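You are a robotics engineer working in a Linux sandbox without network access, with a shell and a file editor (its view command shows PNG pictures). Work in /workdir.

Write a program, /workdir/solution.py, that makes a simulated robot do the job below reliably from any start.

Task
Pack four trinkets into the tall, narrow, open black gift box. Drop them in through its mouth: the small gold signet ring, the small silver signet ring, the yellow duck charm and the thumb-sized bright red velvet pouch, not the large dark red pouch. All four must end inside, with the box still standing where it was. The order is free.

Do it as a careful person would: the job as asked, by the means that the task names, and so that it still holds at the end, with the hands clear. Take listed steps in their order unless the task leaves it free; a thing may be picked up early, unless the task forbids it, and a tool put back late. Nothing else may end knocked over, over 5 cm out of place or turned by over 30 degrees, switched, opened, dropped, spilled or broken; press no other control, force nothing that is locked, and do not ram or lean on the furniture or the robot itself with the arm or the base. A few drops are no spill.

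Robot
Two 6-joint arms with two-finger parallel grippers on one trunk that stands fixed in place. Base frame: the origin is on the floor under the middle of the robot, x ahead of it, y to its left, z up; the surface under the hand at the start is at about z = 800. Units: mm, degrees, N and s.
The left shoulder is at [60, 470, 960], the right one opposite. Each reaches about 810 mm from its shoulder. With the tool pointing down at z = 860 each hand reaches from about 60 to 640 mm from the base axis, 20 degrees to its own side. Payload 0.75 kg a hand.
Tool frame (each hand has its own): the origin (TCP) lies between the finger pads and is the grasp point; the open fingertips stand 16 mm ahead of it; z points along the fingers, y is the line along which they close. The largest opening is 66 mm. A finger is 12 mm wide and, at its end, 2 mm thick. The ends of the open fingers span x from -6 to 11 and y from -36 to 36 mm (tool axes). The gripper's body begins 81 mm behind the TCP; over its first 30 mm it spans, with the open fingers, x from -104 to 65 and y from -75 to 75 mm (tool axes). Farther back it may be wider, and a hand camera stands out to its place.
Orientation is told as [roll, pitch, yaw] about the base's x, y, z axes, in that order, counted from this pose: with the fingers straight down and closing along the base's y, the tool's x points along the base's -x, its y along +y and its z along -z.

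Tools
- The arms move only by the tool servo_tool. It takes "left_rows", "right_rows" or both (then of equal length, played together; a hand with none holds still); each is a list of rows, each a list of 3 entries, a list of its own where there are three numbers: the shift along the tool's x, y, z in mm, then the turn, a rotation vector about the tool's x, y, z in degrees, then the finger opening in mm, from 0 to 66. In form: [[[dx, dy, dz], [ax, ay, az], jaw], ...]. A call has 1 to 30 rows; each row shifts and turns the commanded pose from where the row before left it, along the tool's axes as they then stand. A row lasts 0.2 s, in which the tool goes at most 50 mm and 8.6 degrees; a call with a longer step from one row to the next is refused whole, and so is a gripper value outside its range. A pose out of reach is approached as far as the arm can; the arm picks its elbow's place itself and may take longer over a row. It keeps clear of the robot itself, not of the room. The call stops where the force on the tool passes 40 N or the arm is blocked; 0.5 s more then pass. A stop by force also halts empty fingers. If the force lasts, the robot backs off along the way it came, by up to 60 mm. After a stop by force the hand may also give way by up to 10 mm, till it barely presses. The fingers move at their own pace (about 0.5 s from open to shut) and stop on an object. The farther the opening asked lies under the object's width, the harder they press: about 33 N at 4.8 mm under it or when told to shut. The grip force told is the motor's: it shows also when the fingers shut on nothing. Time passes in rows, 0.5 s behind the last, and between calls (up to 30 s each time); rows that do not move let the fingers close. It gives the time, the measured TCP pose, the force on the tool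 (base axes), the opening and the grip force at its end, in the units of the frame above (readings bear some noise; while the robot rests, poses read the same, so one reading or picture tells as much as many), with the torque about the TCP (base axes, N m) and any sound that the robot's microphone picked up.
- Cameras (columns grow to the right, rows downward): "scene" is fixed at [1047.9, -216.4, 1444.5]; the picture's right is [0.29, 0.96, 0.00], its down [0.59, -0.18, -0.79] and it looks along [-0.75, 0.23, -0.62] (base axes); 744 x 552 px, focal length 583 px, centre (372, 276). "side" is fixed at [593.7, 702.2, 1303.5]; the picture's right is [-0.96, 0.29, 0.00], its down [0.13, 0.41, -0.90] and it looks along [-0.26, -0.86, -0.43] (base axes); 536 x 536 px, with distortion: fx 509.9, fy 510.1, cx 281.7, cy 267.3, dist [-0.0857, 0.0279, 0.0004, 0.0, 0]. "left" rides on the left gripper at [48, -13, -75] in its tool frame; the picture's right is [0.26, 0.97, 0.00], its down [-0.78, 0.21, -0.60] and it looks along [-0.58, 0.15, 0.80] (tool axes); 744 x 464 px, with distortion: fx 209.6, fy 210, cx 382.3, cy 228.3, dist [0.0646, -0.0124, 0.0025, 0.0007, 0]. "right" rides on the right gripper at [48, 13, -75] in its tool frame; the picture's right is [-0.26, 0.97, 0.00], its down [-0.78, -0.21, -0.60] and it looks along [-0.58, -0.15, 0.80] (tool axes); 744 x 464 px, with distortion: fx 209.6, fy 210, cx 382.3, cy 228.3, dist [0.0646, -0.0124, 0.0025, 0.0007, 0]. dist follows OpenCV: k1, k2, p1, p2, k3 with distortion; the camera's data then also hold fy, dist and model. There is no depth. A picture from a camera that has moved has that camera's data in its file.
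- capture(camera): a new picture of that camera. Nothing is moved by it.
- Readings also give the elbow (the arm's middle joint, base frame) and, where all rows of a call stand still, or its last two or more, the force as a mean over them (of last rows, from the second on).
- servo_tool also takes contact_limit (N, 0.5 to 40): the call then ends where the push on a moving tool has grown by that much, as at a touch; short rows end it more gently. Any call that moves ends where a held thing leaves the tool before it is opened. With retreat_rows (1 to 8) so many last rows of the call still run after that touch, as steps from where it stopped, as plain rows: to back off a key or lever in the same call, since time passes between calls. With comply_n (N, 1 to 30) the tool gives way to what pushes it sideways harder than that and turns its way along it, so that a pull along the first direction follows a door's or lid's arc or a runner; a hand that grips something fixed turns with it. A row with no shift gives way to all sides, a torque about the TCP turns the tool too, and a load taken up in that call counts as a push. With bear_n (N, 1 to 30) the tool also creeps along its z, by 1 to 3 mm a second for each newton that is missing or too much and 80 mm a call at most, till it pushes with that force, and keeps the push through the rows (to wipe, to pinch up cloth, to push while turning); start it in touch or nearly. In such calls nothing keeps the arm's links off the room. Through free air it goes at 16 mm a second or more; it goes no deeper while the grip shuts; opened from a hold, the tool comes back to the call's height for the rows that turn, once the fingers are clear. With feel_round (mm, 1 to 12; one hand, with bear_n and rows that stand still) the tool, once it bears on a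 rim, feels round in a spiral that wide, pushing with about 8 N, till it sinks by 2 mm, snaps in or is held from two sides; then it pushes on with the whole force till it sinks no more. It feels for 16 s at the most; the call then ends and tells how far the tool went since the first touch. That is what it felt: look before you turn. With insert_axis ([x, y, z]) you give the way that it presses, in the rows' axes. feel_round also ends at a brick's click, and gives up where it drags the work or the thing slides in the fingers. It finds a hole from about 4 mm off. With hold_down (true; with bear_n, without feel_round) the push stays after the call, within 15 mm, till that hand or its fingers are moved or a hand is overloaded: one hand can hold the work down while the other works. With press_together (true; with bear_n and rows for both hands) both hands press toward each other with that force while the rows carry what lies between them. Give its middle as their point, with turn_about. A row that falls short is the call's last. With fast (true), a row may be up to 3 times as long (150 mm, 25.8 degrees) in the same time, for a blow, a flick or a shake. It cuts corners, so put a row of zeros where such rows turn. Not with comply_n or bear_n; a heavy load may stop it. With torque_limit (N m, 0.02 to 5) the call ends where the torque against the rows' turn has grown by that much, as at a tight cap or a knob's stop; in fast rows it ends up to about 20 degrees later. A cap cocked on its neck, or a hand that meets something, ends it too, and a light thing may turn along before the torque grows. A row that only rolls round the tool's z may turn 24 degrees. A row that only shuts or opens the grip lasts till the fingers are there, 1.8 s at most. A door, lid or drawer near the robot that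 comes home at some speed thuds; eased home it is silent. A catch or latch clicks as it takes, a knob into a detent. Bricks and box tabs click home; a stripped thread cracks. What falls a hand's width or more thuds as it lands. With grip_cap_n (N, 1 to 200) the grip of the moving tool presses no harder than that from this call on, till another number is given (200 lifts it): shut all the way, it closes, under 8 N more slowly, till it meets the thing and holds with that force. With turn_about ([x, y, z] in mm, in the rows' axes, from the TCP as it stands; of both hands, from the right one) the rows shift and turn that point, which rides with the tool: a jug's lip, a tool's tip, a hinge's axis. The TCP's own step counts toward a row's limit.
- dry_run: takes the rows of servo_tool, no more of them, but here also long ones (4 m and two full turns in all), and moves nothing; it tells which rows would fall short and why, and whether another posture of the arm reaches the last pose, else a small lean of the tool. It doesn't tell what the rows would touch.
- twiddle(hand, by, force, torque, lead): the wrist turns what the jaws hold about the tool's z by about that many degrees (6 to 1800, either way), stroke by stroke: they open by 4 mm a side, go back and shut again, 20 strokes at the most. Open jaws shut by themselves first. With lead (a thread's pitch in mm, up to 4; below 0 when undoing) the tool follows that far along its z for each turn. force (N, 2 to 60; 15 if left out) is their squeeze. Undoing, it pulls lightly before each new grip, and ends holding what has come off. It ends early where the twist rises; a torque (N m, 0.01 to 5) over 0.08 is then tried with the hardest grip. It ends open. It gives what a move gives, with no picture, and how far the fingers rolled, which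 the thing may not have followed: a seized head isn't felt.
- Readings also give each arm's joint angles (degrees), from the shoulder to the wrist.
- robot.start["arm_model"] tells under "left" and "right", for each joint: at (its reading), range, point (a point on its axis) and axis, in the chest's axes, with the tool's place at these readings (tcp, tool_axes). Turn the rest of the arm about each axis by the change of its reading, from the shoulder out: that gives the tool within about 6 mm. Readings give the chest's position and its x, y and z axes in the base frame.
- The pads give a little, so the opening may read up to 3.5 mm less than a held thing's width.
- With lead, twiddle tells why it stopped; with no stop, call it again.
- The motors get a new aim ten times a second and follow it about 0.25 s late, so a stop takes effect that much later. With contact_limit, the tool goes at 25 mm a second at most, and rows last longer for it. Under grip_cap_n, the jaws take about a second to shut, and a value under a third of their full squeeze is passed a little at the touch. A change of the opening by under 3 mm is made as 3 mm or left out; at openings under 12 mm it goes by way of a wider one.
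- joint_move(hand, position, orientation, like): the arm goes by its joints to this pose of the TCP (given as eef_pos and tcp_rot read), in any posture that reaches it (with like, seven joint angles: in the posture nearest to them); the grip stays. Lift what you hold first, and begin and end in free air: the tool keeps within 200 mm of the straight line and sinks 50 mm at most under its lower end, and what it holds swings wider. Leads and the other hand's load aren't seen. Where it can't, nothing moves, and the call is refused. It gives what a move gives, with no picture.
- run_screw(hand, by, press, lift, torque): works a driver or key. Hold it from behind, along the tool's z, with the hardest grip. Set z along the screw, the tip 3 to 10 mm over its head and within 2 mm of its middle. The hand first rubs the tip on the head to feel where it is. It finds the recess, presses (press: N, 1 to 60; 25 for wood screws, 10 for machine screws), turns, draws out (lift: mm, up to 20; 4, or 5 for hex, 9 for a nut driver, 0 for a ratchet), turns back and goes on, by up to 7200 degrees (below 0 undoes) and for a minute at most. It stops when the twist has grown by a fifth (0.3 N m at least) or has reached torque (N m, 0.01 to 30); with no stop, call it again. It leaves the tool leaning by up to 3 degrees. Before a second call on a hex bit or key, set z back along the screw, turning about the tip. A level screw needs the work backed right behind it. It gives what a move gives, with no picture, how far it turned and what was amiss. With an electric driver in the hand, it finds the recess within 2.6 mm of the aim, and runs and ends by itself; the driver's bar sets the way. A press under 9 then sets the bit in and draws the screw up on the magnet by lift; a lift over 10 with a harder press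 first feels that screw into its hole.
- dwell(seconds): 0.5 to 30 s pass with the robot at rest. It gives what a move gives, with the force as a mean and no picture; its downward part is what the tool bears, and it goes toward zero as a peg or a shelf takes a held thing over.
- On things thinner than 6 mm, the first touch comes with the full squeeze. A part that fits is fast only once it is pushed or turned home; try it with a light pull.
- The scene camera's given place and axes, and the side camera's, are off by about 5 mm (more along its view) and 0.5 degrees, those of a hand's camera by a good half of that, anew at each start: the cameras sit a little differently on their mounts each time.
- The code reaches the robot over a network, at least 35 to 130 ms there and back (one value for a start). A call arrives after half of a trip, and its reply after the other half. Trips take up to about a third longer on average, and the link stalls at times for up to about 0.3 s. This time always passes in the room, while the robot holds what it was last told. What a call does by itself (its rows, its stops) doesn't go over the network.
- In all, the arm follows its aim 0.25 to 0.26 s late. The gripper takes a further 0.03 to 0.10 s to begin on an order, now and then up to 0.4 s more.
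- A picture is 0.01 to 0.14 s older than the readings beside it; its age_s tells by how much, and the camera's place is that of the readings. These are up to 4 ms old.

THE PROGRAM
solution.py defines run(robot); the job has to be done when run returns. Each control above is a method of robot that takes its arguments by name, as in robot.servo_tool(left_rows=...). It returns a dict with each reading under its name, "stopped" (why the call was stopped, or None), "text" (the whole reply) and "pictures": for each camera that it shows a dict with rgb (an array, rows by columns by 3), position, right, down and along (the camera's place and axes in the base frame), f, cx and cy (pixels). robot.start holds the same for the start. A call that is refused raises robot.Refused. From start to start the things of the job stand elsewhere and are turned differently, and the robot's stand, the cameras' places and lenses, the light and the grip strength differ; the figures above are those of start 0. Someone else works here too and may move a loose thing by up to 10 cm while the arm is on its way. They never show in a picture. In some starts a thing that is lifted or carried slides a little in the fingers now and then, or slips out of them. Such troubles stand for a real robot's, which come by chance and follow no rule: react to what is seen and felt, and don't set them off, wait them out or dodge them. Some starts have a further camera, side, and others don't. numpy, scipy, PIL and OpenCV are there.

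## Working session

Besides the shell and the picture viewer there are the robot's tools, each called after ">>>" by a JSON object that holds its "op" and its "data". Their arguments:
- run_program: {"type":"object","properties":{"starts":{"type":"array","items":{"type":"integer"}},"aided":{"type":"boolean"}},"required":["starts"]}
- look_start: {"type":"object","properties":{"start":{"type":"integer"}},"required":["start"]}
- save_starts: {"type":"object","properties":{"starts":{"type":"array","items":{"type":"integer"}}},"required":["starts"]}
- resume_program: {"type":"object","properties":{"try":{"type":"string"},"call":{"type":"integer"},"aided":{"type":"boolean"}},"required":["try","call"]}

Start 0 reads:
clock: 0.0
left_eef_pos: [260.7, 128.0, 1117.3]
left_tcp_rot: [0.6, 0.3, -0.1]
left_wrist_force: [0.4, -1.0, 0.8]
left_ft_torque: [0.0, 0.03, -0.01]
left_opening: 66.0
left_gripper_force: 0.0
left_joint angles: [59.6, 9.3, 0.0, 67.1, 0.0, 104.3, 59.5]
left_elbow: [114.0, 377.2, 1246.0]
right_eef_pos: [305.9, -178.5, 1126.6]
right_tcp_rot: [-0.4, 0.5, 0.1]
right_wrist_force: [-0.1, -0.2, -0.3]
right_ft_torque: [-0.02, 0.03, 0.0]
right_opening: 66.0
right_gripper_force: 0.0
right_joint angles: [49.8, 6.5, 0.0, 69.0, 0.2, 105.1, 49.7]
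right_elbow: [120.1, -399.1, 1251.0]
chest position: [0.2, -0.1, 959.9]
chest axes: [[1.0, -0.0002, 0.0], [0.0002, 1.0, 0.0], [0.0, 0.0, 1.0]]
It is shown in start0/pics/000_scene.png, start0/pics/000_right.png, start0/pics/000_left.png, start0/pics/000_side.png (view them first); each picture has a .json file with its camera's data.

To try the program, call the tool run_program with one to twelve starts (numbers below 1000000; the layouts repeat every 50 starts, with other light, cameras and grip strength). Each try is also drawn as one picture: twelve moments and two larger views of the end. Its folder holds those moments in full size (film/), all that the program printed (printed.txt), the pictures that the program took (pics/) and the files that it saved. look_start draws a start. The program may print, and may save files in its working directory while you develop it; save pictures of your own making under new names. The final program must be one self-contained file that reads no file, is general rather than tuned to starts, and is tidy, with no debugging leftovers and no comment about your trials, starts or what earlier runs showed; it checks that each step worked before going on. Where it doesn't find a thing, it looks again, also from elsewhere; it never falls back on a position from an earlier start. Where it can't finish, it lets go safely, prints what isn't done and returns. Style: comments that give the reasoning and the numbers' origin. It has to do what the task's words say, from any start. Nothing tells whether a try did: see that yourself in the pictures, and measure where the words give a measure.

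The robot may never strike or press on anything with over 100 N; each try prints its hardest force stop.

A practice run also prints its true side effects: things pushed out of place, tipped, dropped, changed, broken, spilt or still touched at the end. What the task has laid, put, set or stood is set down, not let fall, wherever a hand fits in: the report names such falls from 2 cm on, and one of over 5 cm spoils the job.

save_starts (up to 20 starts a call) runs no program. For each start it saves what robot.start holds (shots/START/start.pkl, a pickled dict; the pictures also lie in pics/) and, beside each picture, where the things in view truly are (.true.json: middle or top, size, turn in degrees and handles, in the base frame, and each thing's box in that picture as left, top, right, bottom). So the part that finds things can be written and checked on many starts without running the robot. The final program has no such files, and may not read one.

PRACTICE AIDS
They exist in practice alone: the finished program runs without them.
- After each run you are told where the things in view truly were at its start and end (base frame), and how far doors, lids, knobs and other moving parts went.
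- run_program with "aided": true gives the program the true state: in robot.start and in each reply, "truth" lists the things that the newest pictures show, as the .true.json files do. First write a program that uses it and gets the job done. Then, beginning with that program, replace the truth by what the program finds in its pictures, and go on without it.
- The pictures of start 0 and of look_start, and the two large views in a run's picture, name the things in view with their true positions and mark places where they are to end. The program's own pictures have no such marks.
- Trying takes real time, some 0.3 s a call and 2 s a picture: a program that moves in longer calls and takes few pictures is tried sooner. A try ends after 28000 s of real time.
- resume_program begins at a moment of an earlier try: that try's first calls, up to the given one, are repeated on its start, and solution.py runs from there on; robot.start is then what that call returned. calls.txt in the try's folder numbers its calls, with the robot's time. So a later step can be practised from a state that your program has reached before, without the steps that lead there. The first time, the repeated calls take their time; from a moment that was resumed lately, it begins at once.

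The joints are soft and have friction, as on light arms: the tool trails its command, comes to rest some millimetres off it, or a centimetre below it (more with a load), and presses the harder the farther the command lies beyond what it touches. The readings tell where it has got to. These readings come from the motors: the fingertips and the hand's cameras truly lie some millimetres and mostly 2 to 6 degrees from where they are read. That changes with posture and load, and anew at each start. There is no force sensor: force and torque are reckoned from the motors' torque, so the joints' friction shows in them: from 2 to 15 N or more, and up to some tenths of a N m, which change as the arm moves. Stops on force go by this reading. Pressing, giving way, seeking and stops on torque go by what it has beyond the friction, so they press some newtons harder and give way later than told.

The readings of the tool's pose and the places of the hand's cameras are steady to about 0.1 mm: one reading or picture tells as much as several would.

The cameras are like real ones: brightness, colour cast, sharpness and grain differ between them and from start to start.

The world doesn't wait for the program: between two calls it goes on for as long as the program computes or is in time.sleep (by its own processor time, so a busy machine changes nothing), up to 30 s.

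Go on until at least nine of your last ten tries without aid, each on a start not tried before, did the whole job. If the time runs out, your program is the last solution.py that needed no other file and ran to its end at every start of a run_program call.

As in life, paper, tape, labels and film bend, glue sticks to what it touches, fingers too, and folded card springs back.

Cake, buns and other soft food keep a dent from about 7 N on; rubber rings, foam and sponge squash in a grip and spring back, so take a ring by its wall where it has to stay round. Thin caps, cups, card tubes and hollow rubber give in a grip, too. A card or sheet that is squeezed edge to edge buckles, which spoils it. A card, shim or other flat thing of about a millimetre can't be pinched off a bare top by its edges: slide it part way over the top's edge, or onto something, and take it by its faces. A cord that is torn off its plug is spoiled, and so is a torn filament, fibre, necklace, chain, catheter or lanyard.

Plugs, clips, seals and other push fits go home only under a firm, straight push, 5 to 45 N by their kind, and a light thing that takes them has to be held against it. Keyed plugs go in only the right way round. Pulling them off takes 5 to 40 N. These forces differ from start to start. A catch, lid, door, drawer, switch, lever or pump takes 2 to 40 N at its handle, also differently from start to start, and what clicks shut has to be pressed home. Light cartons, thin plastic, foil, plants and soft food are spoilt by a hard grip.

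```bash
cd /workdir; ls -laR . | head -60; for f in start0/pics/*.json; do echo $f; cat $f; echo; done; nproc; free -g; python3 -V; pip list 2>/dev/null
```

```text
.:
total 16
drwxr-xr-x  4 agent agent 4096 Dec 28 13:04 .
drwxr-xr-x 22 root  root  4096 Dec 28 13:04 ..
drwxr-xr-x  2 agent agent 4096 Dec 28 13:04 pics
drwxr-xr-x  3 agent agent 4096 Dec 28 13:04 start0

./pics:
total 8
drwxr-xr-x 2 agent agent 4096 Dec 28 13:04 .
drwxr-xr-x 4 agent agent 4096 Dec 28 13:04 ..

./start0:
total 12
drwxr-xr-x 3 agent agent 4096 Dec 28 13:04 .
drwxr-xr-x 4 agent agent 4096 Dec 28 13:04 ..
drwxr-xr-x 2 agent agent 4096 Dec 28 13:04 pics

./start0/pics:
total 1824
drwxr-xr-x 2 agent agent   4096 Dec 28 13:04 .
drwxr-xr-x 3 agent agent   4096 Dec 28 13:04 ..
-rw-r--r-- 1 agent agent    274 Jan  1  1970 000_left.json
-rw-r--r-- 1 agent agent 418787 Jan  1  1970 000_left.png
-rw-r--r-- 1 agent agent    275 Jan  1  1970 000_right.json
-rw-r--r-- 1 agent agent 450482 Jan  1  1970 000_right.png
-rw-r--r-- 1 agent agent    196 Jan  1  1970 000_scene.json
-rw-r--r-- 1 agent agent 616507 Jan  1  1970 000_scene.png
-rw-r--r-- 1 agent agent    270 Jan  1  1970 000_side.json
-rw-r--r-- 1 agent agent 349548 Jan  1  1970 000_side.png
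start0/pics/000_left.json
{"position": [213.0, 114.8, 1192.2], "right": [-0.2547, 0.9669, 0.0115], "down": [0.7783, 0.1979, 0.5957], "along": [0.5738, 0.1607, -0.8031], "f": 209.6, "cx": 382.3, "cy": 228.3, "fy": 210.0, "dist": [0.0646, -0.0124, 0.0025, 0.0007, 0], "model": "radial", "age_s": 0.032}
start0/pics/000_right.json
{"position": [258.8, -165.7, 1202.0], "right": [0.2546, 0.967, -0.0082], "down": [0.7815, -0.2007, 0.5908], "along": [0.5696, -0.1568, -0.8068], "f": 209.6, "cx": 382.3, "cy": 228.3, "fy": 210.0, "dist": [0.0646, -0.0124, 0.0025, 0.0007, 0], "model": "radial", "age_s": 0.03}
start0/pics/000_scene.json
{"position": [1047.9, -216.4, 1444.5], "right": [0.2907, 0.9568, 0.0], "down": [0.5898, -0.1792, -0.7874], "along": [-0.7534, 0.2289, -0.6164], "f": 583.1, "cx": 372.0, "cy": 276.0, "age_s": 0.04}
start0/pics/000_side.json
{"position": [593.7, 702.2, 1303.5], "right": [-0.9562, 0.2926, 0.0], "down": [0.1254, 0.4097, -0.9036], "along": [-0.2644, -0.864, -0.4285], "f": 509.9, "cx": 281.7, "cy": 267.3, "fy": 510.1, "dist": [-0.0857, 0.0279, 0.0004, 0.0, 0], "model": "radial", "age_s": 0.042}
2
               total        used        free      shared  buff/cache   available
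Mem:               3           0           3           0           0           3
Swap:              0           0           0
Python 3.13.15
```

View /workdir/start0/pics/000_scene.png

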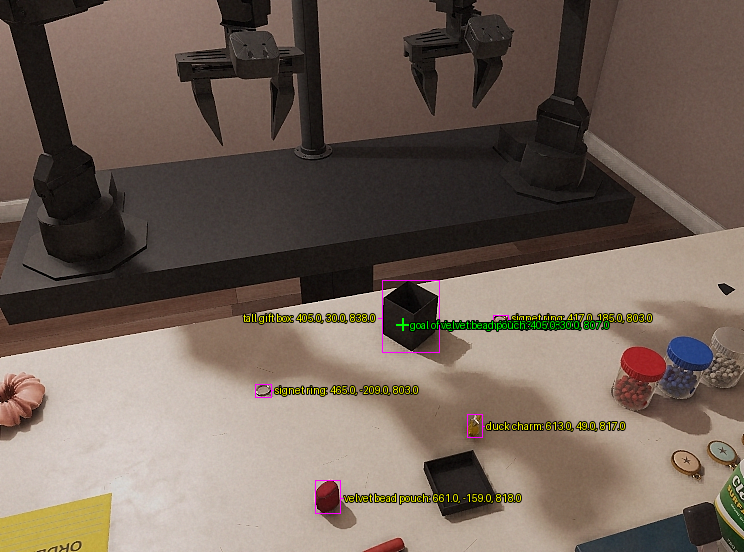

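View /workdir/start0/pics/000_right.png

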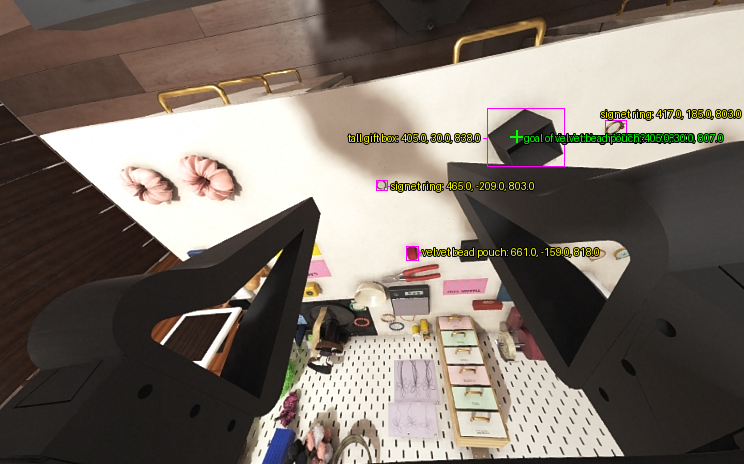

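View /workdir/start0/pics/000_left.png

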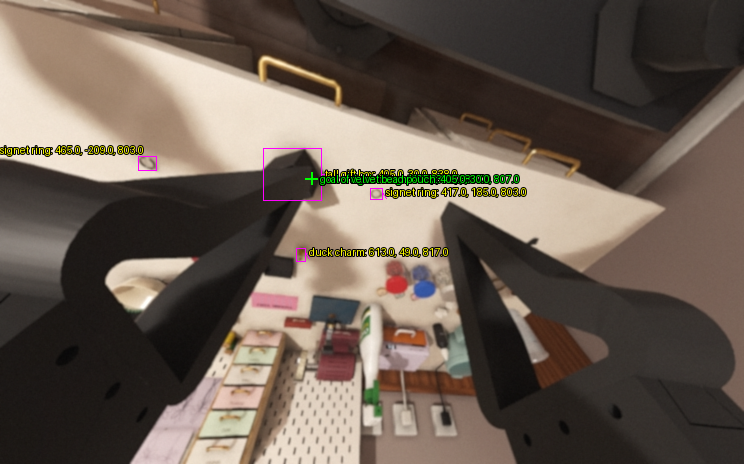

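View /workdir/start0/pics/000_side.png

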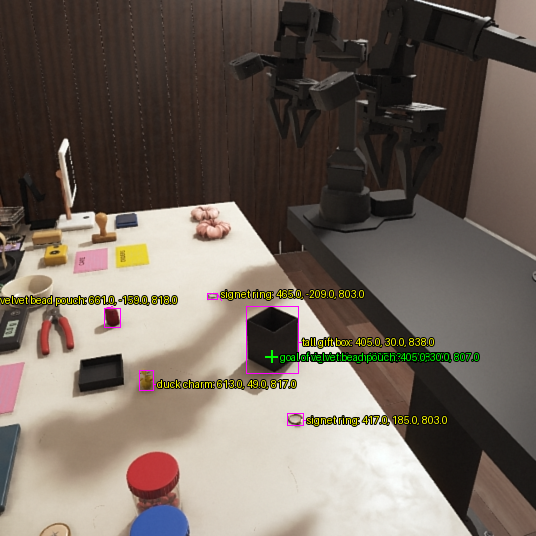

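>>> {"op": "save_starts", "data": {"starts": [0,1,2,3,4,5,6,7,8,9,10,11,12,13,14,15,16,17,18,19]}}

```text
shots/0: start.pkl, pics/000_scene.true.json, pics/000_right.true.json, pics/000_left.true.json, pics/000_side.true.json
shots/1: start.pkl, pics/000_scene.true.json, pics/000_right.true.json, pics/000_left.true.json, pics/000_side.true.json
shots/2: start.pkl, pics/000_scene.true.json, pics/000_right.true.json, pics/000_left.true.json, pics/000_side.true.json
shots/3: start.pkl, pics/000_scene.true.json, pics/000_right.true.json, pics/000_left.true.json, pics/000_side.true.json
shots/4: start.pkl, pics/000_scene.true.json, pics/000_right.true.json, pics/000_left.true.json, pics/000_side.true.json
shots/5: start.pkl, pics/000_scene.true.json, pics/000_right.true.json, pics/000_left.true.json, pics/000_side.true.json
shots/6: start.pkl, pics/000_scene.true.json, pics/000_right.true.json, pics/000_left.true.json, pics/000_side.true.json
shots/7: start.pkl, pics/000_scene.true.json, pics/000_right.true.json, pics/000_left.true.json, pics/000_side.true.json
shots/8: start.pkl, pics/000_scene.true.json, pics/000_right.true.json, pics/000_left.true.json, pics/000_side.true.json
shots/9: start.pkl, pics/000_scene.true.json, pics/000_right.true.json, pics/000_left.true.json, pics/000_side.true.json
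shots/10: start.pkl, pics/000_scene.true.json, pics/000_right.true.json, pics/000_left.true.json, pics/000_side.true.json
shots/11: start.pkl, pics/000_scene.true.json, pics/000_right.true.json, pics/000_left.true.json, pics/000_side.true.json
shots/12: start.pkl, pics/000_scene.true.json, pics/000_right.true.json, pics/000_left.true.json, pics/000_side.true.json
shots/13: start.pkl, pics/000_scene.true.json, pics/000_right.true.json, pics/000_left.true.json, pics/000_side.true.json
shots/14: start.pkl, pics/000_scene.true.json, pics/000_right.true.json, pics/000_left.true.json, pics/000_side.true.json
shots/15: start.pkl, pics/000_scene.true.json, pics/000_right.true.json, pics/000_left.true.json, pics/000_side.true.json
shots/16: start.pkl, pics/000_scene.true.json, pics/000_right.true.json, pics/000_left.true.json, pics/000_side.true.json
shots/17: start.pkl, pics/000_scene.true.json, pics/000_right.true.json, pics/000_left.true.json, pics/000_side.true.json
shots/18: start.pkl, pics/000_scene.true.json, pics/000_right.true.json, pics/000_left.true.json, pics/000_side.true.json
shots/19: start.pkl, pics/000_scene.true.json, pics/000_right.true.json, pics/000_left.true.json, pics/000_side.true.json
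```

```bash
cd /workdir; ls -R shots | head -40; ls pics | head; python3 -c "
import numpy, scipy, cv2, PIL; print(numpy.__version__, scipy.__version__, cv2.__version__, PIL.__version__)"; python3 -c "help('modules')" 2>/dev/null | head -100; which gcc g++ cc
```

```text
shots:
0
1
10
11
12
13
14
15
16
17
18
19
2
3
4
5
6
7
8
9

shots/0:
pics
start.pkl

shots/0/pics:
000_left.json
000_left.png
000_left.true.json
000_right.json
000_right.png
000_right.true.json
000_scene.json
000_scene.png
000_scene.true.json
000_side.json
000_side.png
000_side.true.json

2.3.5 1.16.1 4.12.0 12.3.0

Please wait a moment while I gather a list of all available modules...

OpenGL              _stat               fcntl               readline
PIL                 _statistics         filecmp             reprlib
__future__          _string             fileinput           resource
__hello__           _strptime           fnmatch             rlcompleter
__phello__          _struct             fractions           robot_link
_abc                _suggestions        fsspec              runpy
_aix_support        _symtable           ftplib              sched
_android_support    _sysconfig          functools           scipy
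_apple_support      _sysconfigdata__linux_x86_64-linux-gnu gc                  secrets
_ast                _testbuffer         genericpath         select
_asyncio            _testcapi           getopt              selectors
_bisect             _testclinic         getpass             shelve
_blake2             _testclinic_limited gettext             shlex
_bz2                _testexternalinspection glfw                shutil
_codecs             _testimportmultiple glob                signal
_codecs_cn          _testinternalcapi   graphlib            site
_codecs_hk          _testlimitedcapi    grp                 smtplib
_codecs_iso2022     _testmultiphase     gzip                socket
_codecs_jp          _testsinglephase    hashlib             socketserver
_codecs_kr          _thread             heapq               sqlite3
_codecs_tw          _threading_local    hmac                sre_compile
_collections        _tokenize           html                sre_constants
_collections_abc    _tracemalloc        http                sre_parse
_colorize           _typing             idlelib             ssl
_compat_pickle      _uuid               imaplib             stat
_compression        _warnings           importlib           statistics
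_contextvars        _weakref            importlib_resources string
_csv                _weakrefset         inspect             stringprep
_ctypes             _xxtestfuzz         io                  struct
_ctypes_test        _zoneinfo           ipaddress           subprocess
_curses             abc                 itertools           symtable
_curses_panel       absl                json                sys
_datetime           antigravity         keyword             sysconfig
_dbm                argparse            linecache           syslog
_decimal            array               locale              tabnanny
_elementtree        ast                 logging             tarfile
_functools          asyncio             lzma                tempfile
_gdbm               atexit              mailbox             termios
_hashlib            base64              marshal             test
_heapq              bdb                 math                textwrap
_imp                binascii            mimetypes           this
_interpchannels     bisect              mmap                threading
_interpqueues       builtins            modulefinder        time
_interpreters       bz2                 mujoco              timeit
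_io                 cProfile            multiprocessing     tkinter
_ios_support        calendar            netrc               token
_json               cmath               ntpath              tokenize
_locale             cmd                 nturl2path          tomllib
_lsprof             code                numbers             trace
_lzma               codecs              numpy               traceback
_markupbase         codeop              opcode              tracemalloc
_md5                collections         operator            tty
_multibytecodec     colorsys            optparse            turtle
_multiprocessing    compileall          os                  turtledemo
_opcode             concurrent          pathlib             types
_opcode_metadata    configparser        pdb                 typing
_operator           contextlib          pickle              typing_extensions
_osx_support        contextvars         pickletools         unicodedata
_pickle             copy                pkgutil             unittest
_posixshmem         copyreg             platform            urllib
_posixsubprocess    csv                 plistlib            uuid
_py_abc             ctypes              poplib              venv
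_pydatetime         curses              posix               warnings
_pydecimal          cv2                 posixpath           wave
_pyio               dataclasses         pprint              weakref
_pylong             datetime            profile             webbrowser
_pyrepl             dbm                 pstats              wsgiref
_queue              decimal             pty                 xml
_random             difflib             pwd                 xmlrpc
_sha1               dis                 py_compile          xxlimited
_sha2               doctest             pyclbr              xxlimited_35
_sha3               email               pydoc               xxsubtype
_signal             encodings           pydoc_data          zipapp
_sitebuiltins       ensurepip           pyexpat             zipfile
_socket             enum                queue               zipimport
_sqlite3            errno               quopri              zipp
_sre                etils               random              zlib
_ssl                faulthandler        re                  zoneinfo

Enter any module name to get more help.  Or, type "modules spam" to search
for modules whose name or summary contain the string "spam".
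which: no gcc in (/usr/local/sbin:/usr/local/bin:/usr/sbin:/usr/bin:/sbin:/bin)
which: no g++ in (/usr/local/sbin:/usr/local/bin:/usr/sbin:/usr/bin:/sbin:/bin)
which: no cc in (/usr/local/sbin:/usr/local/bin:/usr/sbin:/usr/bin:/sbin:/bin)
```

```bash
cd /workdir; cat shots/0/pics/000_scene.true.json; echo; python3 -c "
import pickle
s=pickle.load(open('shots/0/start.pkl','rb'))
for k,v in s.items():
    if k=='pictures':
        for c,p in v.items(): print(c,{a:(b if a!='rgb' else b.shape) for a,b in p.items()})
    else: print(k,':',v)
"
```

```text
{"time_s": 0.0, "things": [{"name": "signet ring", "centre": [417.0, 185.0, 803.0], "size": [24.0, 22.0, 6.0], "yaw": 95.0, "tilt": 0, "foot_top_z": [800.0, 806.0], "box": [493, 315, 508, 325]}, {"name": "tall gift box", "centre": [405.0, 30.0, 838.0], "size": [60.0, 60.0, 75.0], "yaw": -58.0, "tilt": 0, "foot_top_z": [800.0, 875.0], "box": [382, 280, 439, 352]}, {"name": "signet ring", "centre": [465.0, -209.0, 803.0], "size": [24.0, 22.0, 6.0], "yaw": 43.0, "tilt": 0, "foot_top_z": [800.0, 806.0], "box": [255, 384, 271, 397]}, {"name": "duck charm", "centre": [613.0, 49.0, 817.0], "size": [19.0, 16.0, 34.0], "yaw": -46.0, "tilt": 0, "foot_top_z": [800.0, 834.0], "box": [467, 414, 482, 437]}, {"name": "velvet bead pouch", "centre": [661.0, -159.0, 818.0], "size": [27.0, 23.0, 37.0], "yaw": -69.0, "tilt": 0, "foot_top_z": [800.0, 837.0], "box": [315, 480, 340, 513]}]}
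stopped : None
text : clock: 0.0
left_eef_pos: [260.7, 128.0, 1117.3]
left_tcp_rot: [0.6, 0.3, -0.1]
left_wrist_force: [0.4, -1.0, 0.8]
left_ft_torque: [0.0, 0.03, -0.01]
left_opening: 66.0
left_gripper_force: 0.0
left_joint angles: [59.6, 9.3, 0.0, 67.1, 0.0, 104.3, 59.5]
left_elbow: [114.0, 377.2, 1246.0]
right_eef_pos: [305.9, -178.5, 1126.6]
right_tcp_rot: [-0.4, 0.5, 0.1]
right_wrist_force: [-0.1, -0.2, -0.3]
right_ft_torque: [-0.02, 0.03, 0.0]
right_opening: 66.0
right_gripper_force: 0.0
right_joint angles: [49.8, 6.5, 0.0, 69.0, 0.2, 105.1, 49.7]
right_elbow: [120.1, -399.1, 1251.0]
chest position: [0.2, -0.1, 959.9]
chest axes: [[1.0, -0.0002, 0.0], [0.0002, 1.0, 0.0], [0.0, 0.0, 1.0]]
clock : 0.0
left_eef_pos : [260.7, 128.0, 1117.3]
left_tcp_rot : [0.6, 0.3, -0.1]
left_wrist_force : [0.4, -1.0, 0.8]
left_ft_torque : [0.0, 0.03, -0.01]
left_opening : 66.0
left_gripper_force : 0.0
left_joint angles : [59.6, 9.3, 0.0, 67.1, 0.0, 104.3, 59.5]
left_elbow : [114.0, 377.2, 1246.0]
right_eef_pos : [305.9, -178.5, 1126.6]
right_tcp_rot : [-0.4, 0.5, 0.1]
right_wrist_force : [-0.1, -0.2, -0.3]
right_ft_torque : [-0.02, 0.03, 0.0]
right_opening : 66.0
right_gripper_force : 0.0
right_joint angles : [49.8, 6.5, 0.0, 69.0, 0.2, 105.1, 49.7]
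right_elbow : [120.1, -399.1, 1251.0]
chest position : [0.2, -0.1, 959.9]
chest axes : [[1.0, -0.0002, 0.0], [0.0002, 1.0, 0.0], [0.0, 0.0, 1.0]]
scene {'position': array([1047.9, -216.4, 1444.5]), 'right': array([0.2907, 0.9568, 0.    ]), 'down': array([ 0.5898, -0.1792, -0.7874]), 'along': array([-0.7534,  0.2289, -0.6164]), 'f': 583.1, 'cx': 372.0, 'cy': 276.0, 'age_s': 0.04, 'rgb': (552, 744, 3)}
right {'position': array([ 258.8, -165.7, 1202. ]), 'right': array([ 0.2546,  0.967 , -0.0082]), 'down': array([ 0.7815, -0.2007,  0.5908]), 'along': array([ 0.5696, -0.1568, -0.8068]), 'f': 209.6, 'cx': 382.3, 'cy': 228.3, 'fy': 210.0, 'dist': array([ 0.0646, -0.0124,  0.0025,  0.0007,  0.    ]), 'model': 'radial', 'age_s': 0.03, 'rgb': (464, 744, 3)}
left {'position': array([ 213. ,  114.8, 1192.2]), 'right': array([-0.2547,  0.9669,  0.0115]), 'down': array([0.7783, 0.1979, 0.5957]), 'along': array([ 0.5738,  0.1607, -0.8031]), 'f': 209.6, 'cx': 382.3, 'cy': 228.3, 'fy': 210.0, 'dist': array([ 0.0646, -0.0124,  0.0025,  0.0007,  0.    ]), 'model': 'radial', 'age_s': 0.032, 'rgb': (464, 744, 3)}
side {'position': array([ 593.7,  702.2, 1303.5]), 'right': array([-0.9562,  0.2926,  0.    ]), 'down': array([ 0.1254,  0.4097, -0.9036]), 'along': array([-0.2644, -0.864 , -0.4285]), 'f': 509.9, 'cx': 281.7, 'cy': 267.3, 'fy': 510.1, 'dist': array([-0.0857,  0.0279,  0.0004,  0.    ,  0.    ]), 'model': 'radial', 'age_s': 0.042, 'rgb': (536, 536, 3)}
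arm_model : {'left': {'at': [59.63, 9.29, 0.01, 67.09, -0.04, 104.29, 59.52], 'range': [[-175.0, 175.0], [-104.0, 70.0], [0.0, 0.0], [2.0, 178.0], [-175.0, 175.0], [-105.0, 126.0], [-175.0, 175.0]], 'point': [[60.0, 470.0, -48.0], [60.0, 470.0, 0.0], [60.0, 470.0, 0.0], [114.2, 377.5, 286.4], [212.5, 209.8, 333.5], [261.6, 125.9, 357.1], [261.0, 127.0, 252.3]], 'axis': [[0.0, 0.0, -1.0], [0.8628, 0.5055, 0.0], [0.0, 0.0, 0.0], [0.8628, 0.5055, 0.0], [-0.4913, 0.8386, -0.2354], [0.8627, 0.5057, 0.0008], [0.0053, -0.0105, 0.9999]], 'slides': [False, False, False, False, False, False, False], 'tcp': [260.6, 128.0, 157.3], 'tool_axes': [[-1.0, 0.001, 0.0045], [0.001, 0.9999, 0.0105], [-0.0045, 0.0105, -0.9999]]}, 'right': {'at': [49.79, 6.49, 0.0, 69.04, 0.21, 105.12, 49.68], 'range': [[-175.0, 175.0], [-104.0, 70.0], [0.0, 0.0], [2.0, 178.0], [-175.0, 175.0], [-105.0, 126.0], [-175.0, 175.0]], 'point': [[60.0, -470.0, -48.1], [60.0, -470.0, 0.0], [60.0, -470.0, 0.0], [120.1, -398.9, 291.3], [245.1, -251.0, 341.3], [307.7, -177.1, 366.3], [306.6, -177.8, 261.6]], 'axis': [[0.0, 0.0, 1.0], [-0.7636, 0.6456, 0.0], [0.0, 0.0, 0.0], [-0.7636, 0.6456, 0.0], [0.6252, 0.7394, 0.2498], [-0.7642, 0.645, 0.0035], [-0.01, -0.0064, -0.9999]], 'slides': [False, False, False, False, False, False, False], 'tcp': [305.7, -178.4, 166.6], 'tool_axes': [[-1.0, -0.002, 0.0092], [-0.0021, 1.0, -0.0064], [-0.0092, -0.0064, -0.9999]]}}
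```

>>> {"op": "save_starts", "data": {"starts": [20,21,22,23,24,25,26,27,28,29,30,31,32,33,34,35,36,37,38,39]}}

```text
shots/20: start.pkl, pics/000_scene.true.json, pics/000_right.true.json, pics/000_left.true.json, pics/000_side.true.json
shots/21: start.pkl, pics/000_scene.true.json, pics/000_right.true.json, pics/000_left.true.json, pics/000_side.true.json
shots/22: start.pkl, pics/000_scene.true.json, pics/000_right.true.json, pics/000_left.true.json, pics/000_side.true.json
shots/23: start.pkl, pics/000_scene.true.json, pics/000_right.true.json, pics/000_left.true.json, pics/000_side.true.json
shots/24: start.pkl, pics/000_scene.true.json, pics/000_right.true.json, pics/000_left.true.json, pics/000_side.true.json
shots/25: start.pkl, pics/000_scene.true.json, pics/000_right.true.json, pics/000_left.true.json, pics/000_side.true.json
shots/26: start.pkl, pics/000_scene.true.json, pics/000_right.true.json, pics/000_left.true.json, pics/000_side.true.json
shots/27: start.pkl, pics/000_scene.true.json, pics/000_right.true.json, pics/000_left.true.json, pics/000_side.true.json
shots/28: start.pkl, pics/000_scene.true.json, pics/000_right.true.json, pics/000_left.true.json, pics/000_side.true.json
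shots/29: start.pkl, pics/000_scene.true.json, pics/000_right.true.json, pics/000_left.true.json, pics/000_side.true.json
shots/30: start.pkl, pics/000_scene.true.json, pics/000_right.true.json, pics/000_left.true.json, pics/000_side.true.json
shots/31: start.pkl, pics/000_scene.true.json, pics/000_right.true.json, pics/000_left.true.json, pics/000_side.true.json
shots/32: start.pkl, pics/000_scene.true.json, pics/000_right.true.json, pics/000_left.true.json, pics/000_side.true.json
shots/33: start.pkl, pics/000_scene.true.json, pics/000_right.true.json, pics/000_left.true.json, pics/000_side.true.json
shots/34: start.pkl, pics/000_scene.true.json, pics/000_right.true.json, pics/000_left.true.json, pics/000_side.true.json
shots/35: start.pkl, pics/000_scene.true.json, pics/000_right.true.json, pics/000_left.true.json, pics/000_side.true.json
shots/36: start.pkl, pics/000_scene.true.json, pics/000_right.true.json, pics/000_left.true.json, pics/000_side.true.json
shots/37: start.pkl, pics/000_scene.true.json, pics/000_right.true.json, pics/000_left.true.json, pics/000_side.true.json
shots/38: start.pkl, pics/000_scene.true.json, pics/000_right.true.json, pics/000_left.true.json, pics/000_side.true.json
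shots/39: start.pkl, pics/000_scene.true.json, pics/000_right.true.json, pics/000_left.true.json, pics/000_side.true.json
```

```bash
cd /workdir; mkdir -p tools view; cat > tools/ls_truth.py <<'E'
import pickle,json,glob,numpy as np
for s in range(40):
    st=pickle.load(open(f'shots/{s}/start.pkl','rb'))
    th={}
    for f in glob.glob(f'shots/{s}/pics/*.true.json'):
        for t in json.load(open(f))['things']:
            th[(t['name'],tuple(t['centre']))]=t
    print(s,list(st['pictures']),st['chest position'],st['chest axes'][0],st['left_eef_pos'],st['right_eef_pos'], st['pictures']['scene']['position'],st['pictures']['scene']['f'],st['pictures']['left']['f'],st['pictures']['right']['f'])
    for k in sorted(th):
        t=th[k]; print('    ',t['name'],t['centre'],t['size'],t['yaw'],t['tilt'],t['foot_top_z'],{a:b for a,b in t.items() if a not in('name','centre','size','yaw','tilt','foot_top_z','box')} or '')
E
python3 tools/ls_truth.py
python3 - <<'E'
import cv2,numpy as np
for g in range(0,40,6):
    ims=[]
    for s in range(g,min(g+6,40)):
        im=cv2.imread(f'shots/{s}/pics/000_scene.png'); im=cv2.resize(im,(744,552))
        cv2.putText(im,str(s),(10,30),0,1,(0,255,0),2); ims.append(im)
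    while len(ims)<6: ims.append(ims[0]*0)
    cv2.imwrite(f'view/scene_{g}.jpg',np.vstack([np.hstack(ims[:3]),np.hstack(ims[3:])]),[1,92])
E
```

```text
0 ['scene', 'right', 'left', 'side'] [0.2, -0.1, 959.9] [1.0, -0.0002, 0.0] [260.7, 128.0, 1117.3] [305.9, -178.5, 1126.6] [1047.9 -216.4 1444.5] 583.1 209.6 209.6
     duck charm [613.0, 49.0, 817.0] [19.0, 16.0, 34.0] -46.0 0 [800.0, 834.0] 
     signet ring [417.0, 185.0, 803.0] [24.0, 22.0, 6.0] 95.0 0 [800.0, 806.0] 
     signet ring [465.0, -209.0, 803.0] [24.0, 22.0, 6.0] 43.0 0 [800.0, 806.0] 
     tall gift box [405.0, 30.0, 838.0] [60.0, 60.0, 75.0] -58.0 0 [800.0, 875.0] 
     velvet bead pouch [661.0, -159.0, 818.0] [27.0, 23.0, 37.0] -69.0 0 [800.0, 837.0] 
1 ['scene', 'right', 'left', 'side'] [-0.2, -0.1, 960.1] [1.0, 0.0, 0.0] [320.1, 152.9, 1061.2] [269.7, -107.3, 1061.3] [ 764.   266.  1597.6] 595.0 209.6 209.6
     blue bead jar [565.0, 365.0, 835.0] [52.0, 52.0, 70.0] -90.0 0 [800.0, 870.0] 
     blue jar lid [565.0, 365.0, 867.0] [56.0, 55.0, 13.0] -90.0 0 [860.0, 873.0] 
     duck charm [547.0, 197.0, 817.0] [19.0, 16.0, 34.0] -164.0 0 [800.0, 834.0] 
     red bead jar [565.0, 290.0, 835.0] [52.0, 52.0, 70.0] -90.0 0 [800.0, 870.0] 
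     red jar lid [565.0, 290.0, 867.0] [56.0, 55.0, 13.0] -90.0 0 [860.0, 873.0] 
     signet ring [352.0, -129.0, 803.0] [24.0, 22.0, 6.0] 128.0 0 [800.0, 806.0] 
     signet ring [377.0, 19.0, 803.0] [24.0, 22.0, 6.0] 150.0 0 [800.0, 806.0] 
     tall gift box [429.0, -60.0, 838.0] [60.0, 60.0, 75.0] 166.0 0 [800.0, 875.0] 
     tall gift box lid [630.0, 0.0, 808.0] [66.0, 66.0, 16.0] -90.0 0 [800.0, 816.0] 
     velvet bead pouch [532.0, -65.0, 818.0] [27.0, 23.0, 37.0] -13.0 0 [800.0, 837.0] 
     white bead jar [565.0, 440.0, 835.0] [52.0, 52.0, 70.0] -90.0 0 [800.0, 870.0] 
     white jar lid [565.0, 440.0, 867.0] [56.0, 55.0, 13.0] -90.0 0 [860.0, 873.0] Traceback (most recent call last):
  File "/workdir/tools/ls_truth.py", line 10, in <module>
    t=th[k]; print('    ',t['name'],t['centre'],t['size'],t['yaw'],t['tilt'],t['foot_top_z'],{a:b for a,b in t.items() if a not in('name','centre','size','yaw','tilt','foot_top_z','box')} or '')
                                                ~^^^^^^^^
KeyError: 'size'
```

```bash
cd /workdir; cat > tools/ls_truth.py <<'E'
import pickle,json,glob,numpy as np
names={}
for s in range(40):
    st=pickle.load(open(f'shots/{s}/start.pkl','rb'))
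    th={}
    for f in glob.glob(f'shots/{s}/pics/*.true.json'):
        for t in json.load(open(f))['things']:
            th[(t['name'],tuple(t.get('centre',[])))]=t
    P=st['pictures']
    print(s,len(P),st['chest position'],st['chest axes'][0][1],st['left_eef_pos'],st['right_eef_pos'], P['scene']['position'],P['scene']['f'],P['scene']['rgb'].shape[:2],P['left']['f'],P['right']['f'])
    line=''
    for k in sorted(th):
        t=th[k]
        if t['name'] in('duck charm','signet ring','tall gift box','velvet bead pouch'):
            line+=' | %s %s %s'%(t['name'][:4],[int(v) for v in t['centre']],t['yaw'])
        names.setdefault(t['name'],[]).append((s,t))
    print('    ',line)
for n,l in names.items():
    print(n,len(l),set(tuple(t.get('size',[])) for s,t in l),[ (s,t.get('centre')) for s,t in l[:3]])
E
python3 tools/ls_truth.py
```

```text
0 4 [0.2, -0.1, 959.9] -0.0002 [260.7, 128.0, 1117.3] [305.9, -178.5, 1126.6] [1047.9 -216.4 1444.5] 583.1 (552, 744) 209.6 209.6
      | duck [613, 49, 817] -46.0 | sign [417, 185, 803] 95.0 | sign [465, -209, 803] 43.0 | tall [405, 30, 838] -58.0 | velv [661, -159, 818] -69.0
1 4 [-0.2, -0.1, 960.1] 0.0 [320.1, 152.9, 1061.2] [269.7, -107.3, 1061.3] [ 764.   266.  1597.6] 595.0 (552, 744) 209.6 209.6
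      | duck [547, 197, 817] -164.0 | sign [352, -129, 803] 128.0 | sign [377, 19, 803] 150.0 | tall [429, -60, 838] 166.0 | velv [532, -65, 818] -13.0
2 4 [0.0, -0.0, 960.0] -0.0002 [358.9, 215.9, 1061.9] [273.1, -97.5, 1061.1] [ 884.9  -89.  1653. ] 564.3 (552, 744) 209.6 209.6
      | duck [584, 248, 817] -27.0 | sign [355, -166, 803] -86.0 | sign [435, 28, 803] -136.0 | tall [422, 160, 838] 24.0 | velv [623, -176, 818] -52.0
3 4 [-0.1, 0.1, 960.0] -0.0002 [314.3, 165.0, 1114.7] [277.1, -85.4, 1060.5] [ 866.3 -289.8 1495.5] 651.2 (552, 744) 209.6 209.6
      | duck [610, 142, 817] 79.0 | sign [386, 48, 803] -3.0 | sign [427, -112, 803] -145.0 | tall [345, 152, 838] 11.0 | velv [511, -67, 818] -9.0
4 4 [-0.0, 0.1, 959.8] -0.0002 [270.8, 103.6, 1060.1] [307.5, -176.1, 1062.1] [ 821.4 -223.2 1629.2] 639.6 (552, 744) 209.6 209.6
      | duck [598, 102, 817] 35.0 | sign [368, 82, 803] 63.0 | sign [490, -47, 803] -61.0 | tall [411, -102, 838] -77.0 | velv [528, -261, 818] -168.0
5 4 [-0.1, 0.1, 960.1] 0.0 [275.4, 92.9, 1091.0] [294.9, -196.1, 1118.3] [ 935.6 -247.5 1448.9] 635.9 (552, 744) 209.6 209.6
      | duck [573, 29, 817] 126.0 | sign [441, 107, 803] 103.0 | sign [511, -190, 803] -140.0 | tall [385, -98, 838] -122.0 | velv [513, -115, 818] -169.0
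6 4 [-0.0, -0.1, 960.0] -0.0002 [314.5, 164.1, 1111.9] [278.4, -80.6, 1061.0] [1062.1  225.5 1879.5] 758.3 (552, 744) 209.6 209.6
      | duck [620, 200, 817] -78.0 | sign [449, 256, 803] 32.0 | sign [473, -56, 803] -51.0 | tall [493, 27, 838] -28.0 | velv [566, -109, 818] -103.0
7 4 [-0.1, -0.0, 959.9] -0.0002 [281.8, 70.7, 1060.6] [358.4, -216.3, 1062.2] [ 546.7  426.8 1611.7] 654.2 (552, 744) 209.6 209.6
      | duck [568, 144, 817] -162.0 | sign [292, -106, 803] 12.0 | sign [422, 71, 803] 97.0 | tall [456, -111, 838] 68.0 | velv [466, -287, 818] 34.0
8 4 [0.1, 0.0, 959.9] -0.0002 [311.4, 169.6, 1113.6] [318.5, -154.9, 1061.2] [ 830.5  355.2 1590.7] 642.9 (552, 744) 209.6 209.6
      | duck [683, 137, 817] 86.0 | sign [343, -54, 803] 1.0 | sign [451, 203, 803] 148.0 | tall [544, 3, 838] 64.0 | velv [582, -199, 818] 117.0
9 4 [-0.1, -0.0, 960.0] -0.0002 [273.6, 96.5, 1097.1] [308.1, -174.2, 1062.1] [ 949.2   61.4 1482.6] 758.3 (552, 744) 209.6 209.6
      | duck [570, 104, 817] -115.0 | sign [427, 143, 803] 72.0 | sign [503, -188, 803] -22.0 | tall [482, 21, 838] -5.0 | velv [561, -149, 818] 42.0
10 4 [0.1, -0.1, 959.8] -0.0002 [276.1, 88.4, 1060.4] [281.2, -215.8, 1159.1] [ 889.4  337.5 1416.5] 617.7 (552, 744) 209.6 209.6
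      | duck [591, 98, 817] 21.0 | sign [321, -225, 803] -126.0 | sign [400, 90, 803] 142.0 | tall [444, -163, 838] -142.0 | velv [531, -221, 818] 62.0
11 4 [0.1, 0.0, 959.9] -0.0002 [357.8, 217.2, 1062.2] [269.0, -107.3, 1061.9] [ 878.1 -472.  1418. ] 669.0 (552, 744) 209.6 209.6
      | duck [628, 208, 817] 81.0 | sign [323, -183, 803] 105.0 | sign [400, 247, 803] 18.0 | tall [420, 40, 838] -139.0 | velv [642, -58, 818] -39.0
12 4 [0.1, -0.1, 959.9] -0.0002 [271.8, 101.5, 1061.2] [276.6, -88.1, 1060.7] [ 294.4  620.3 1464.9] 735.7 (552, 744) 209.6 209.6
      | duck [503, 48, 817] -103.0 | sign [331, 40, 803] -151.0 | sign [388, 151, 803] -132.0 | tall [364, -24, 838] 90.0 | velv [523, -180, 818] -31.0
13 4 [-0.1, -0.0, 960.1] -0.0002 [329.2, 257.7, 1084.2] [277.1, -85.8, 1060.9] [ 745.7 -422.4 1567.5] 615.9 (552, 744) 209.6 209.6
      | duck [531, 222, 817] 1.0 | sign [381, 26, 803] -86.0 | sign [500, 267, 803] -24.0 | tall [426, 98, 838] 61.0 | velv [625, -144, 818] -144.0
14 4 [0.1, -0.0, 959.9] -0.0002 [287.5, 39.0, 1059.8] [357.7, -217.3, 1062.3] [ 700.6  317.4 1579.3] 708.4 (552, 744) 209.6 209.6
      | duck [545, 77, 817] -27.0 | sign [370, -41, 803] -93.0 | sign [425, -36, 803] 6.0 | tall [494, -160, 838] -29.0 | velv [540, -284, 818] 99.0
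15 4 [-0.0, 0.1, 960.0] -0.0002 [270.7, 105.1, 1061.7] [318.9, -153.3, 1061.5] [ 938.7  106.2 1508.4] 660.2 (552, 744) 209.6 209.6
      | duck [587, 107, 817] -90.0 | sign [304, -84, 803] 58.0 | sign [402, -45, 803] -52.0 | tall [493, 51, 838] 25.0 | velv [557, -277, 818] 151.0
16 4 [0.1, -0.0, 960.0] 0.0 [272.7, 100.9, 1061.5] [289.2, -204.4, 1115.3] [-230.5 -457.9 1439.8] 753.9 (552, 744) 209.6 209.6
      | duck [558, 16, 817] -54.0 | sign [285, 152, 803] -20.0 | sign [381, -263, 803] 112.0 | tall [420, -29, 838] -94.0 | velv [536, -151, 818] -32.0
17 4 [0.1, -0.1, 959.9] -0.0002 [260.1, 129.3, 1084.4] [270.4, -105.2, 1060.7] [ 805.9   40.7 1582.8] 634.9 (552, 744) 209.6 209.6
      | duck [544, 94, 817] 30.0 | sign [444, -203, 803] -24.0 | sign [447, 93, 803] 1.0 | tall [411, 27, 838] -102.0 | velv [567, -47, 818] 56.0
18 4 [-0.0, 0.1, 960.0] -0.0002 [360.9, 211.1, 1061.7] [285.2, -51.3, 1059.8] [ 830.5  414.6 1522.9] 595.8 (552, 744) 209.6 209.6
      | duck [561, 270, 817] 130.0 | sign [324, 212, 803] -108.0 | sign [397, -104, 803] 59.0 | tall [423, 63, 838] -112.0 | velv [500, 27, 818] 81.0
19 4 [-0.1, -0.3, 960.2] -0.0002 [327.8, 136.2, 1060.8] [310.8, -169.8, 1061.8] [ 726.6  456.7 1453. ] 699.5 (552, 744) 209.6 209.6
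      | duck [532, 16, 817] 93.0 | sign [397, -194, 803] -106.0 | sign [487, 136, 803] 3.0 | tall [470, -55, 838] 152.0 | velv [581, -117, 818] 119.0
20 4 [-0.2, -0.1, 960.0] -0.0002 [315.1, 162.2, 1061.7] [286.4, -44.8, 1059.9] [-254.2  462.4 1391.2] 741.8 (552, 744) 209.6 209.6
      | duck [466, 147, 817] 4.0 | sign [300, 226, 803] -120.0 | sign [310, -14, 803] -117.0 | tall [401, 29, 838] -4.0 | velv [530, -73, 818] 53.0
21 4 [-0.1, -0.1, 960.0] -0.0002 [270.5, 105.1, 1061.8] [316.0, -160.9, 1094.4] [ 639.7  623.2 1421.9] 740.0 (552, 744) 209.6 209.6
      | duck [560, 126, 817] -171.0 | sign [295, -115, 803] -139.0 | sign [429, 47, 803] -91.0 | tall [443, -48, 838] -7.0 | velv [616, -152, 818] -20.0
22 4 [0.0, -0.1, 960.0] 0.0 [276.2, 89.4, 1060.4] [321.8, -146.3, 1061.1] [ 746.2  477.4 1404.8] 631.7 (552, 744) 209.6 209.6
      | duck [568, 116, 817] -59.0 | sign [389, 88, 803] 71.0 | sign [400, 13, 803] 63.0 | tall [331, -38, 838] 57.0 | velv [526, -247, 818] -105.0
23 4 [0.1, 0.2, 959.9] 0.0 [270.2, 105.5, 1060.6] [360.3, -213.0, 1061.5] [ 791.3  197.7 1598.1] 634.4 (552, 744) 209.6 209.6
      | duck [610, 72, 817] -105.0 | sign [369, -58, 803] -93.0 | sign [446, 140, 803] 62.0 | tall [432, -9, 838] 78.0 | velv [493, -221, 818] -156.0
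24 4 [-0.0, -0.1, 960.0] -0.0002 [323.3, 145.2, 1061.1] [308.7, -173.6, 1061.5] [ 971.5  225.3 1455.6] 673.3 (552, 744) 209.6 209.6
      | duck [593, 76, 817] 40.0 | sign [436, 199, 803] -50.0 | sign [482, -245, 803] -74.0 | tall [471, -40, 838] 112.0 | velv [558, -116, 818] 85.0
25 4 [0.2, -0.1, 960.1] -0.0002 [280.1, 75.8, 1082.5] [358.0, -216.6, 1062.2] [ 914.5 -271.7 1541.5] 599.5 (552, 744) 209.6 209.6
      | duck [624, 127, 817] 110.0 | sign [342, -106, 803] -109.0 | sign [441, 41, 803] -167.0 | tall [412, -33, 838] -88.0 | velv [626, -130, 818] 11.0
26 4 [-0.0, -0.0, 960.1] 0.0 [269.8, 106.7, 1061.1] [361.4, -210.8, 1062.2] [ 566.8  480.3 1592.3] 685.8 (552, 744) 209.6 209.6
      | duck [534, 87, 817] 33.0 | sign [359, 181, 803] -67.0 | sign [445, -262, 803] 115.0 | tall [434, 0, 838] 57.0 | velv [641, -83, 818] -64.0
27 4 [-0.1, 0.1, 960.0] 0.0 [287.4, 42.0, 1059.4] [310.0, -172.0, 1110.8] [ 569.9 -672.7 1487.7] 638.1 (552, 744) 209.6 209.6
      | duck [560, 95, 817] -150.0 | sign [253, -115, 803] -50.0 | sign [270, -22, 803] -74.0 | tall [360, -44, 838] -140.0 | velv [517, -283, 818] -158.0
28 4 [0.1, 0.1, 960.0] -0.0002 [317.1, 158.3, 1061.2] [315.1, -161.6, 1061.7] [ 572.1 -635.  1460.5] 691.3 (552, 744) 209.6 209.6
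      | duck [601, 217, 817] -173.0 | sign [284, -136, 803] 172.0 | sign [380, 38, 803] 147.0 | tall [469, 33, 838] -142.0 | velv [640, -119, 818] 38.0
29 4 [0.1, 0.1, 960.0] 0.0 [320.0, 152.6, 1062.0] [321.0, -150.2, 1061.6] [ 987.4   54.6 1506. ] 711.3 (552, 744) 209.6 209.6
      | duck [565, 72, 817] 34.0 | sign [366, -116, 803] -147.0 | sign [551, 234, 803] 76.0 | tall [489, -74, 838] -113.0 | velv [581, -166, 818] -90.0
30 4 [-0.2, -0.2, 960.0] -0.0002 [284.1, 59.0, 1060.1] [320.7, -149.1, 1061.4] [ 708.3  423.2 1528.3] 758.3 (552, 744) 209.6 209.6
      | duck [525, 30, 817] -29.0 | sign [292, -127, 803] -13.0 | sign [374, 46, 803] -148.0 | tall [484, -101, 838] 20.0 | velv [596, -137, 818] -76.0
31 4 [-0.0, -0.2, 960.0] 0.0 [317.1, 158.6, 1061.2] [314.7, -162.9, 1061.5] [ 630.  -702.  1423.5] 680.9 (552, 744) 209.6 209.6
      | duck [532, 171, 817] -88.0 | sign [309, 150, 803] -116.0 | sign [401, -109, 803] 162.0 | tall [383, -38, 838] -155.0 | velv [637, -214, 818] -173.0
32 4 [0.0, 0.1, 960.1] -0.0002 [331.6, 255.8, 1091.1] [280.9, -73.0, 1091.2] [ 753.7  666.  1403.3] 698.2 (552, 744) 209.6 209.6
      | duck [641, 218, 817] -45.0 | sign [400, -97, 803] 96.0 | sign [482, 299, 803] 94.0 | tall [488, 122, 838] 130.0 | velv [570, -36, 818] -161.0
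33 4 [0.0, -0.0, 960.1] 0.0 [279.6, 78.9, 1060.9] [323.0, -146.0, 1062.2] [ 881.   345.3 1494.7] 596.8 (552, 744) 209.6 209.6
      | duck [612, 154, 817] -40.0 | sign [290, -163, 803] 85.0 | sign [317, 150, 803] -103.0 | tall [417, -52, 838] -41.0 | velv [593, -187, 818] 149.0
34 4 [0.1, -0.0, 960.0] 0.0 [259.8, 128.8, 1117.1] [313.7, -163.5, 1061.7] [ 859.2  101.6 1620.9] 574.1 (552, 744) 209.6 209.6
      | duck [613, 138, 817] 130.0 | sign [225, 89, 803] 9.0 | sign [297, -172, 803] 158.0 | tall [376, -42, 838] -122.0 | velv [519, -17, 818] -75.0
35 4 [-0.1, -0.0, 960.2] 0.0 [352.4, 225.9, 1061.7] [269.3, -106.1, 1106.9] [ 595.6 -366.5 1609.1] 665.6 (552, 744) 209.6 209.6
      | duck [522, 156, 817] 174.0 | sign [266, 170, 803] -63.0 | sign [356, -124, 803] 51.0 | tall [307, 55, 838] -53.0 | velv [521, -108, 818] 79.0
36 4 [-0.1, -0.1, 959.9] 0.0 [269.7, 107.5, 1061.0] [265.3, -118.4, 1103.1] [ 775.8  525.3 1390. ] 631.5 (552, 744) 209.6 209.6
      | duck [568, 149, 817] -10.0 | sign [251, 212, 803] 92.0 | sign [408, -77, 803] 95.0 | tall [312, 3, 838] 72.0 | velv [464, -185, 818] 148.0
37 4 [-0.1, -0.2, 960.0] 0.0 [322.8, 145.4, 1060.6] [269.1, -109.1, 1108.2] [ 925.7  628.3 1722.9] 758.3 (552, 744) 209.6 209.6
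      | duck [598, 131, 817] -122.0 | sign [407, 30, 803] -119.0 | sign [443, -224, 803] -14.0 | tall [510, -13, 838] 42.0 | velv [574, -107, 818] -31.0
38 4 [0.1, 0.1, 960.1] -0.0002 [273.8, 96.0, 1061.2] [327.4, -135.7, 1061.7] [ 898.3  372.6 1492.9] 579.9 (552, 744) 209.6 209.6
      | duck [636, 168, 817] 65.0 | sign [285, 157, 803] -19.0 | sign [370, -194, 803] -94.0 | tall [438, -73, 838] 55.0 | velv [525, 16, 818] -49.0
39 4 [-0.1, 0.2, 960.1] 0.0 [317.8, 157.2, 1060.7] [280.3, -74.8, 1082.6] [ 743.9 -439.9 1402.6] 734.8 (552, 744) 209.6 209.6
      | duck [519, 241, 817] 147.0 | sign [335, 19, 803] 84.0 | sign [397, 139, 803] -62.0 | tall [431, -32, 838] 30.0 | velv [563, -48, 818] 3.0
duck charm 40 {(19.0, 16.0, 34.0)} [(0, [613.0, 49.0, 817.0]), (1, [547.0, 197.0, 817.0]), (2, [584.0, 248.0, 817.0])]
signet ring 80 {(24.0, 22.0, 6.0)} [(0, [417.0, 185.0, 803.0]), (0, [465.0, -209.0, 803.0]), (1, [352.0, -129.0, 803.0])]
tall gift box 40 {(60.0, 60.0, 75.0)} [(0, [405.0, 30.0, 838.0]), (1, [429.0, -60.0, 838.0]), (2, [422.0, 160.0, 838.0])]
velvet bead pouch 40 {(27.0, 23.0, 37.0)} [(0, [661.0, -159.0, 818.0]), (1, [532.0, -65.0, 818.0]), (2, [623.0, -176.0, 818.0])]
blue bead jar 28 {(52.0, 52.0, 70.0)} [(1, [565.0, 365.0, 835.0]), (2, [565.0, 415.0, 835.0]), (3, [515.0, 415.0, 835.0])]
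blue jar lid 36 {(56.0, 55.0, 13.0)} [(1, [565.0, 365.0, 867.0]), (2, [565.0, 415.0, 867.0]), (3, [515.0, 415.0, 867.0])]
red bead jar 38 {(52.0, 52.0, 70.0)} [(1, [565.0, 290.0, 835.0]), (2, [565.0, 340.0, 835.0]), (3, [515.0, 340.0, 835.0])]
red jar lid 39 {(56.0, 55.0, 13.0)} [(1, [565.0, 290.0, 867.0]), (2, [565.0, 340.0, 867.0]), (3, [515.0, 340.0, 867.0])]
tall gift box lid 33 {(66.0, 66.0, 16.0)} [(1, [630.0, 0.0, 808.0]), (2, [630.0, 50.0, 808.0]), (3, [580.0, 50.0, 808.0])]
white bead jar 15 {(52.0, 52.0, 70.0)} [(1, [565.0, 440.0, 835.0]), (2, [565.0, 490.0, 835.0]), (10, [515.0, 390.0, 835.0])]
white jar lid 19 {(56.0, 55.0, 13.0)} [(1, [565.0, 440.0, 867.0]), (2, [565.0, 490.0, 867.0]), (6, [565.0, 440.0, 867.0])]
wide shallow drawer 36 {()} [(1, [443.0, 11.0, 698.0]), (2, [443.0, 61.0, 698.0]), (3, [393.0, 61.0, 698.0])]
resin pendant 11 {(34.0, 34.0, 6.0)} [(2, [680.0, 340.0, 803.0]), (2, [680.0, 395.0, 803.0]), (11, [680.0, 340.0, 803.0])]
spray bottle trigger 12 {()} [(2, [753.0, 335.0, 1025.0]), (3, [703.0, 335.0, 1025.0]), (10, [703.0, 235.0, 1025.0])]
index card 5 {(127.0, 76.0, 2.0)} [(7, [515.0, -520.0, 801.0]), (23, [515.0, -520.0, 801.0]), (25, [565.0, -470.0, 801.0])]
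pliers 7 {(173.0, 40.0, 16.0)} [(7, [658.0, -222.0, 808.0]), (14, [708.0, -222.0, 808.0]), (22, [658.0, -172.0, 808.0])]
big satin scrunchie 4 {(105.0, 105.0, 40.0)} [(8, [400.0, -500.0, 815.0]), (25, [350.0, -550.0, 815.0]), (26, [350.0, -550.0, 815.0])]
spray bottle 1 {(111.0, 58.0, 270.0)} [(18, [740.0, 335.0, 935.0])]
```

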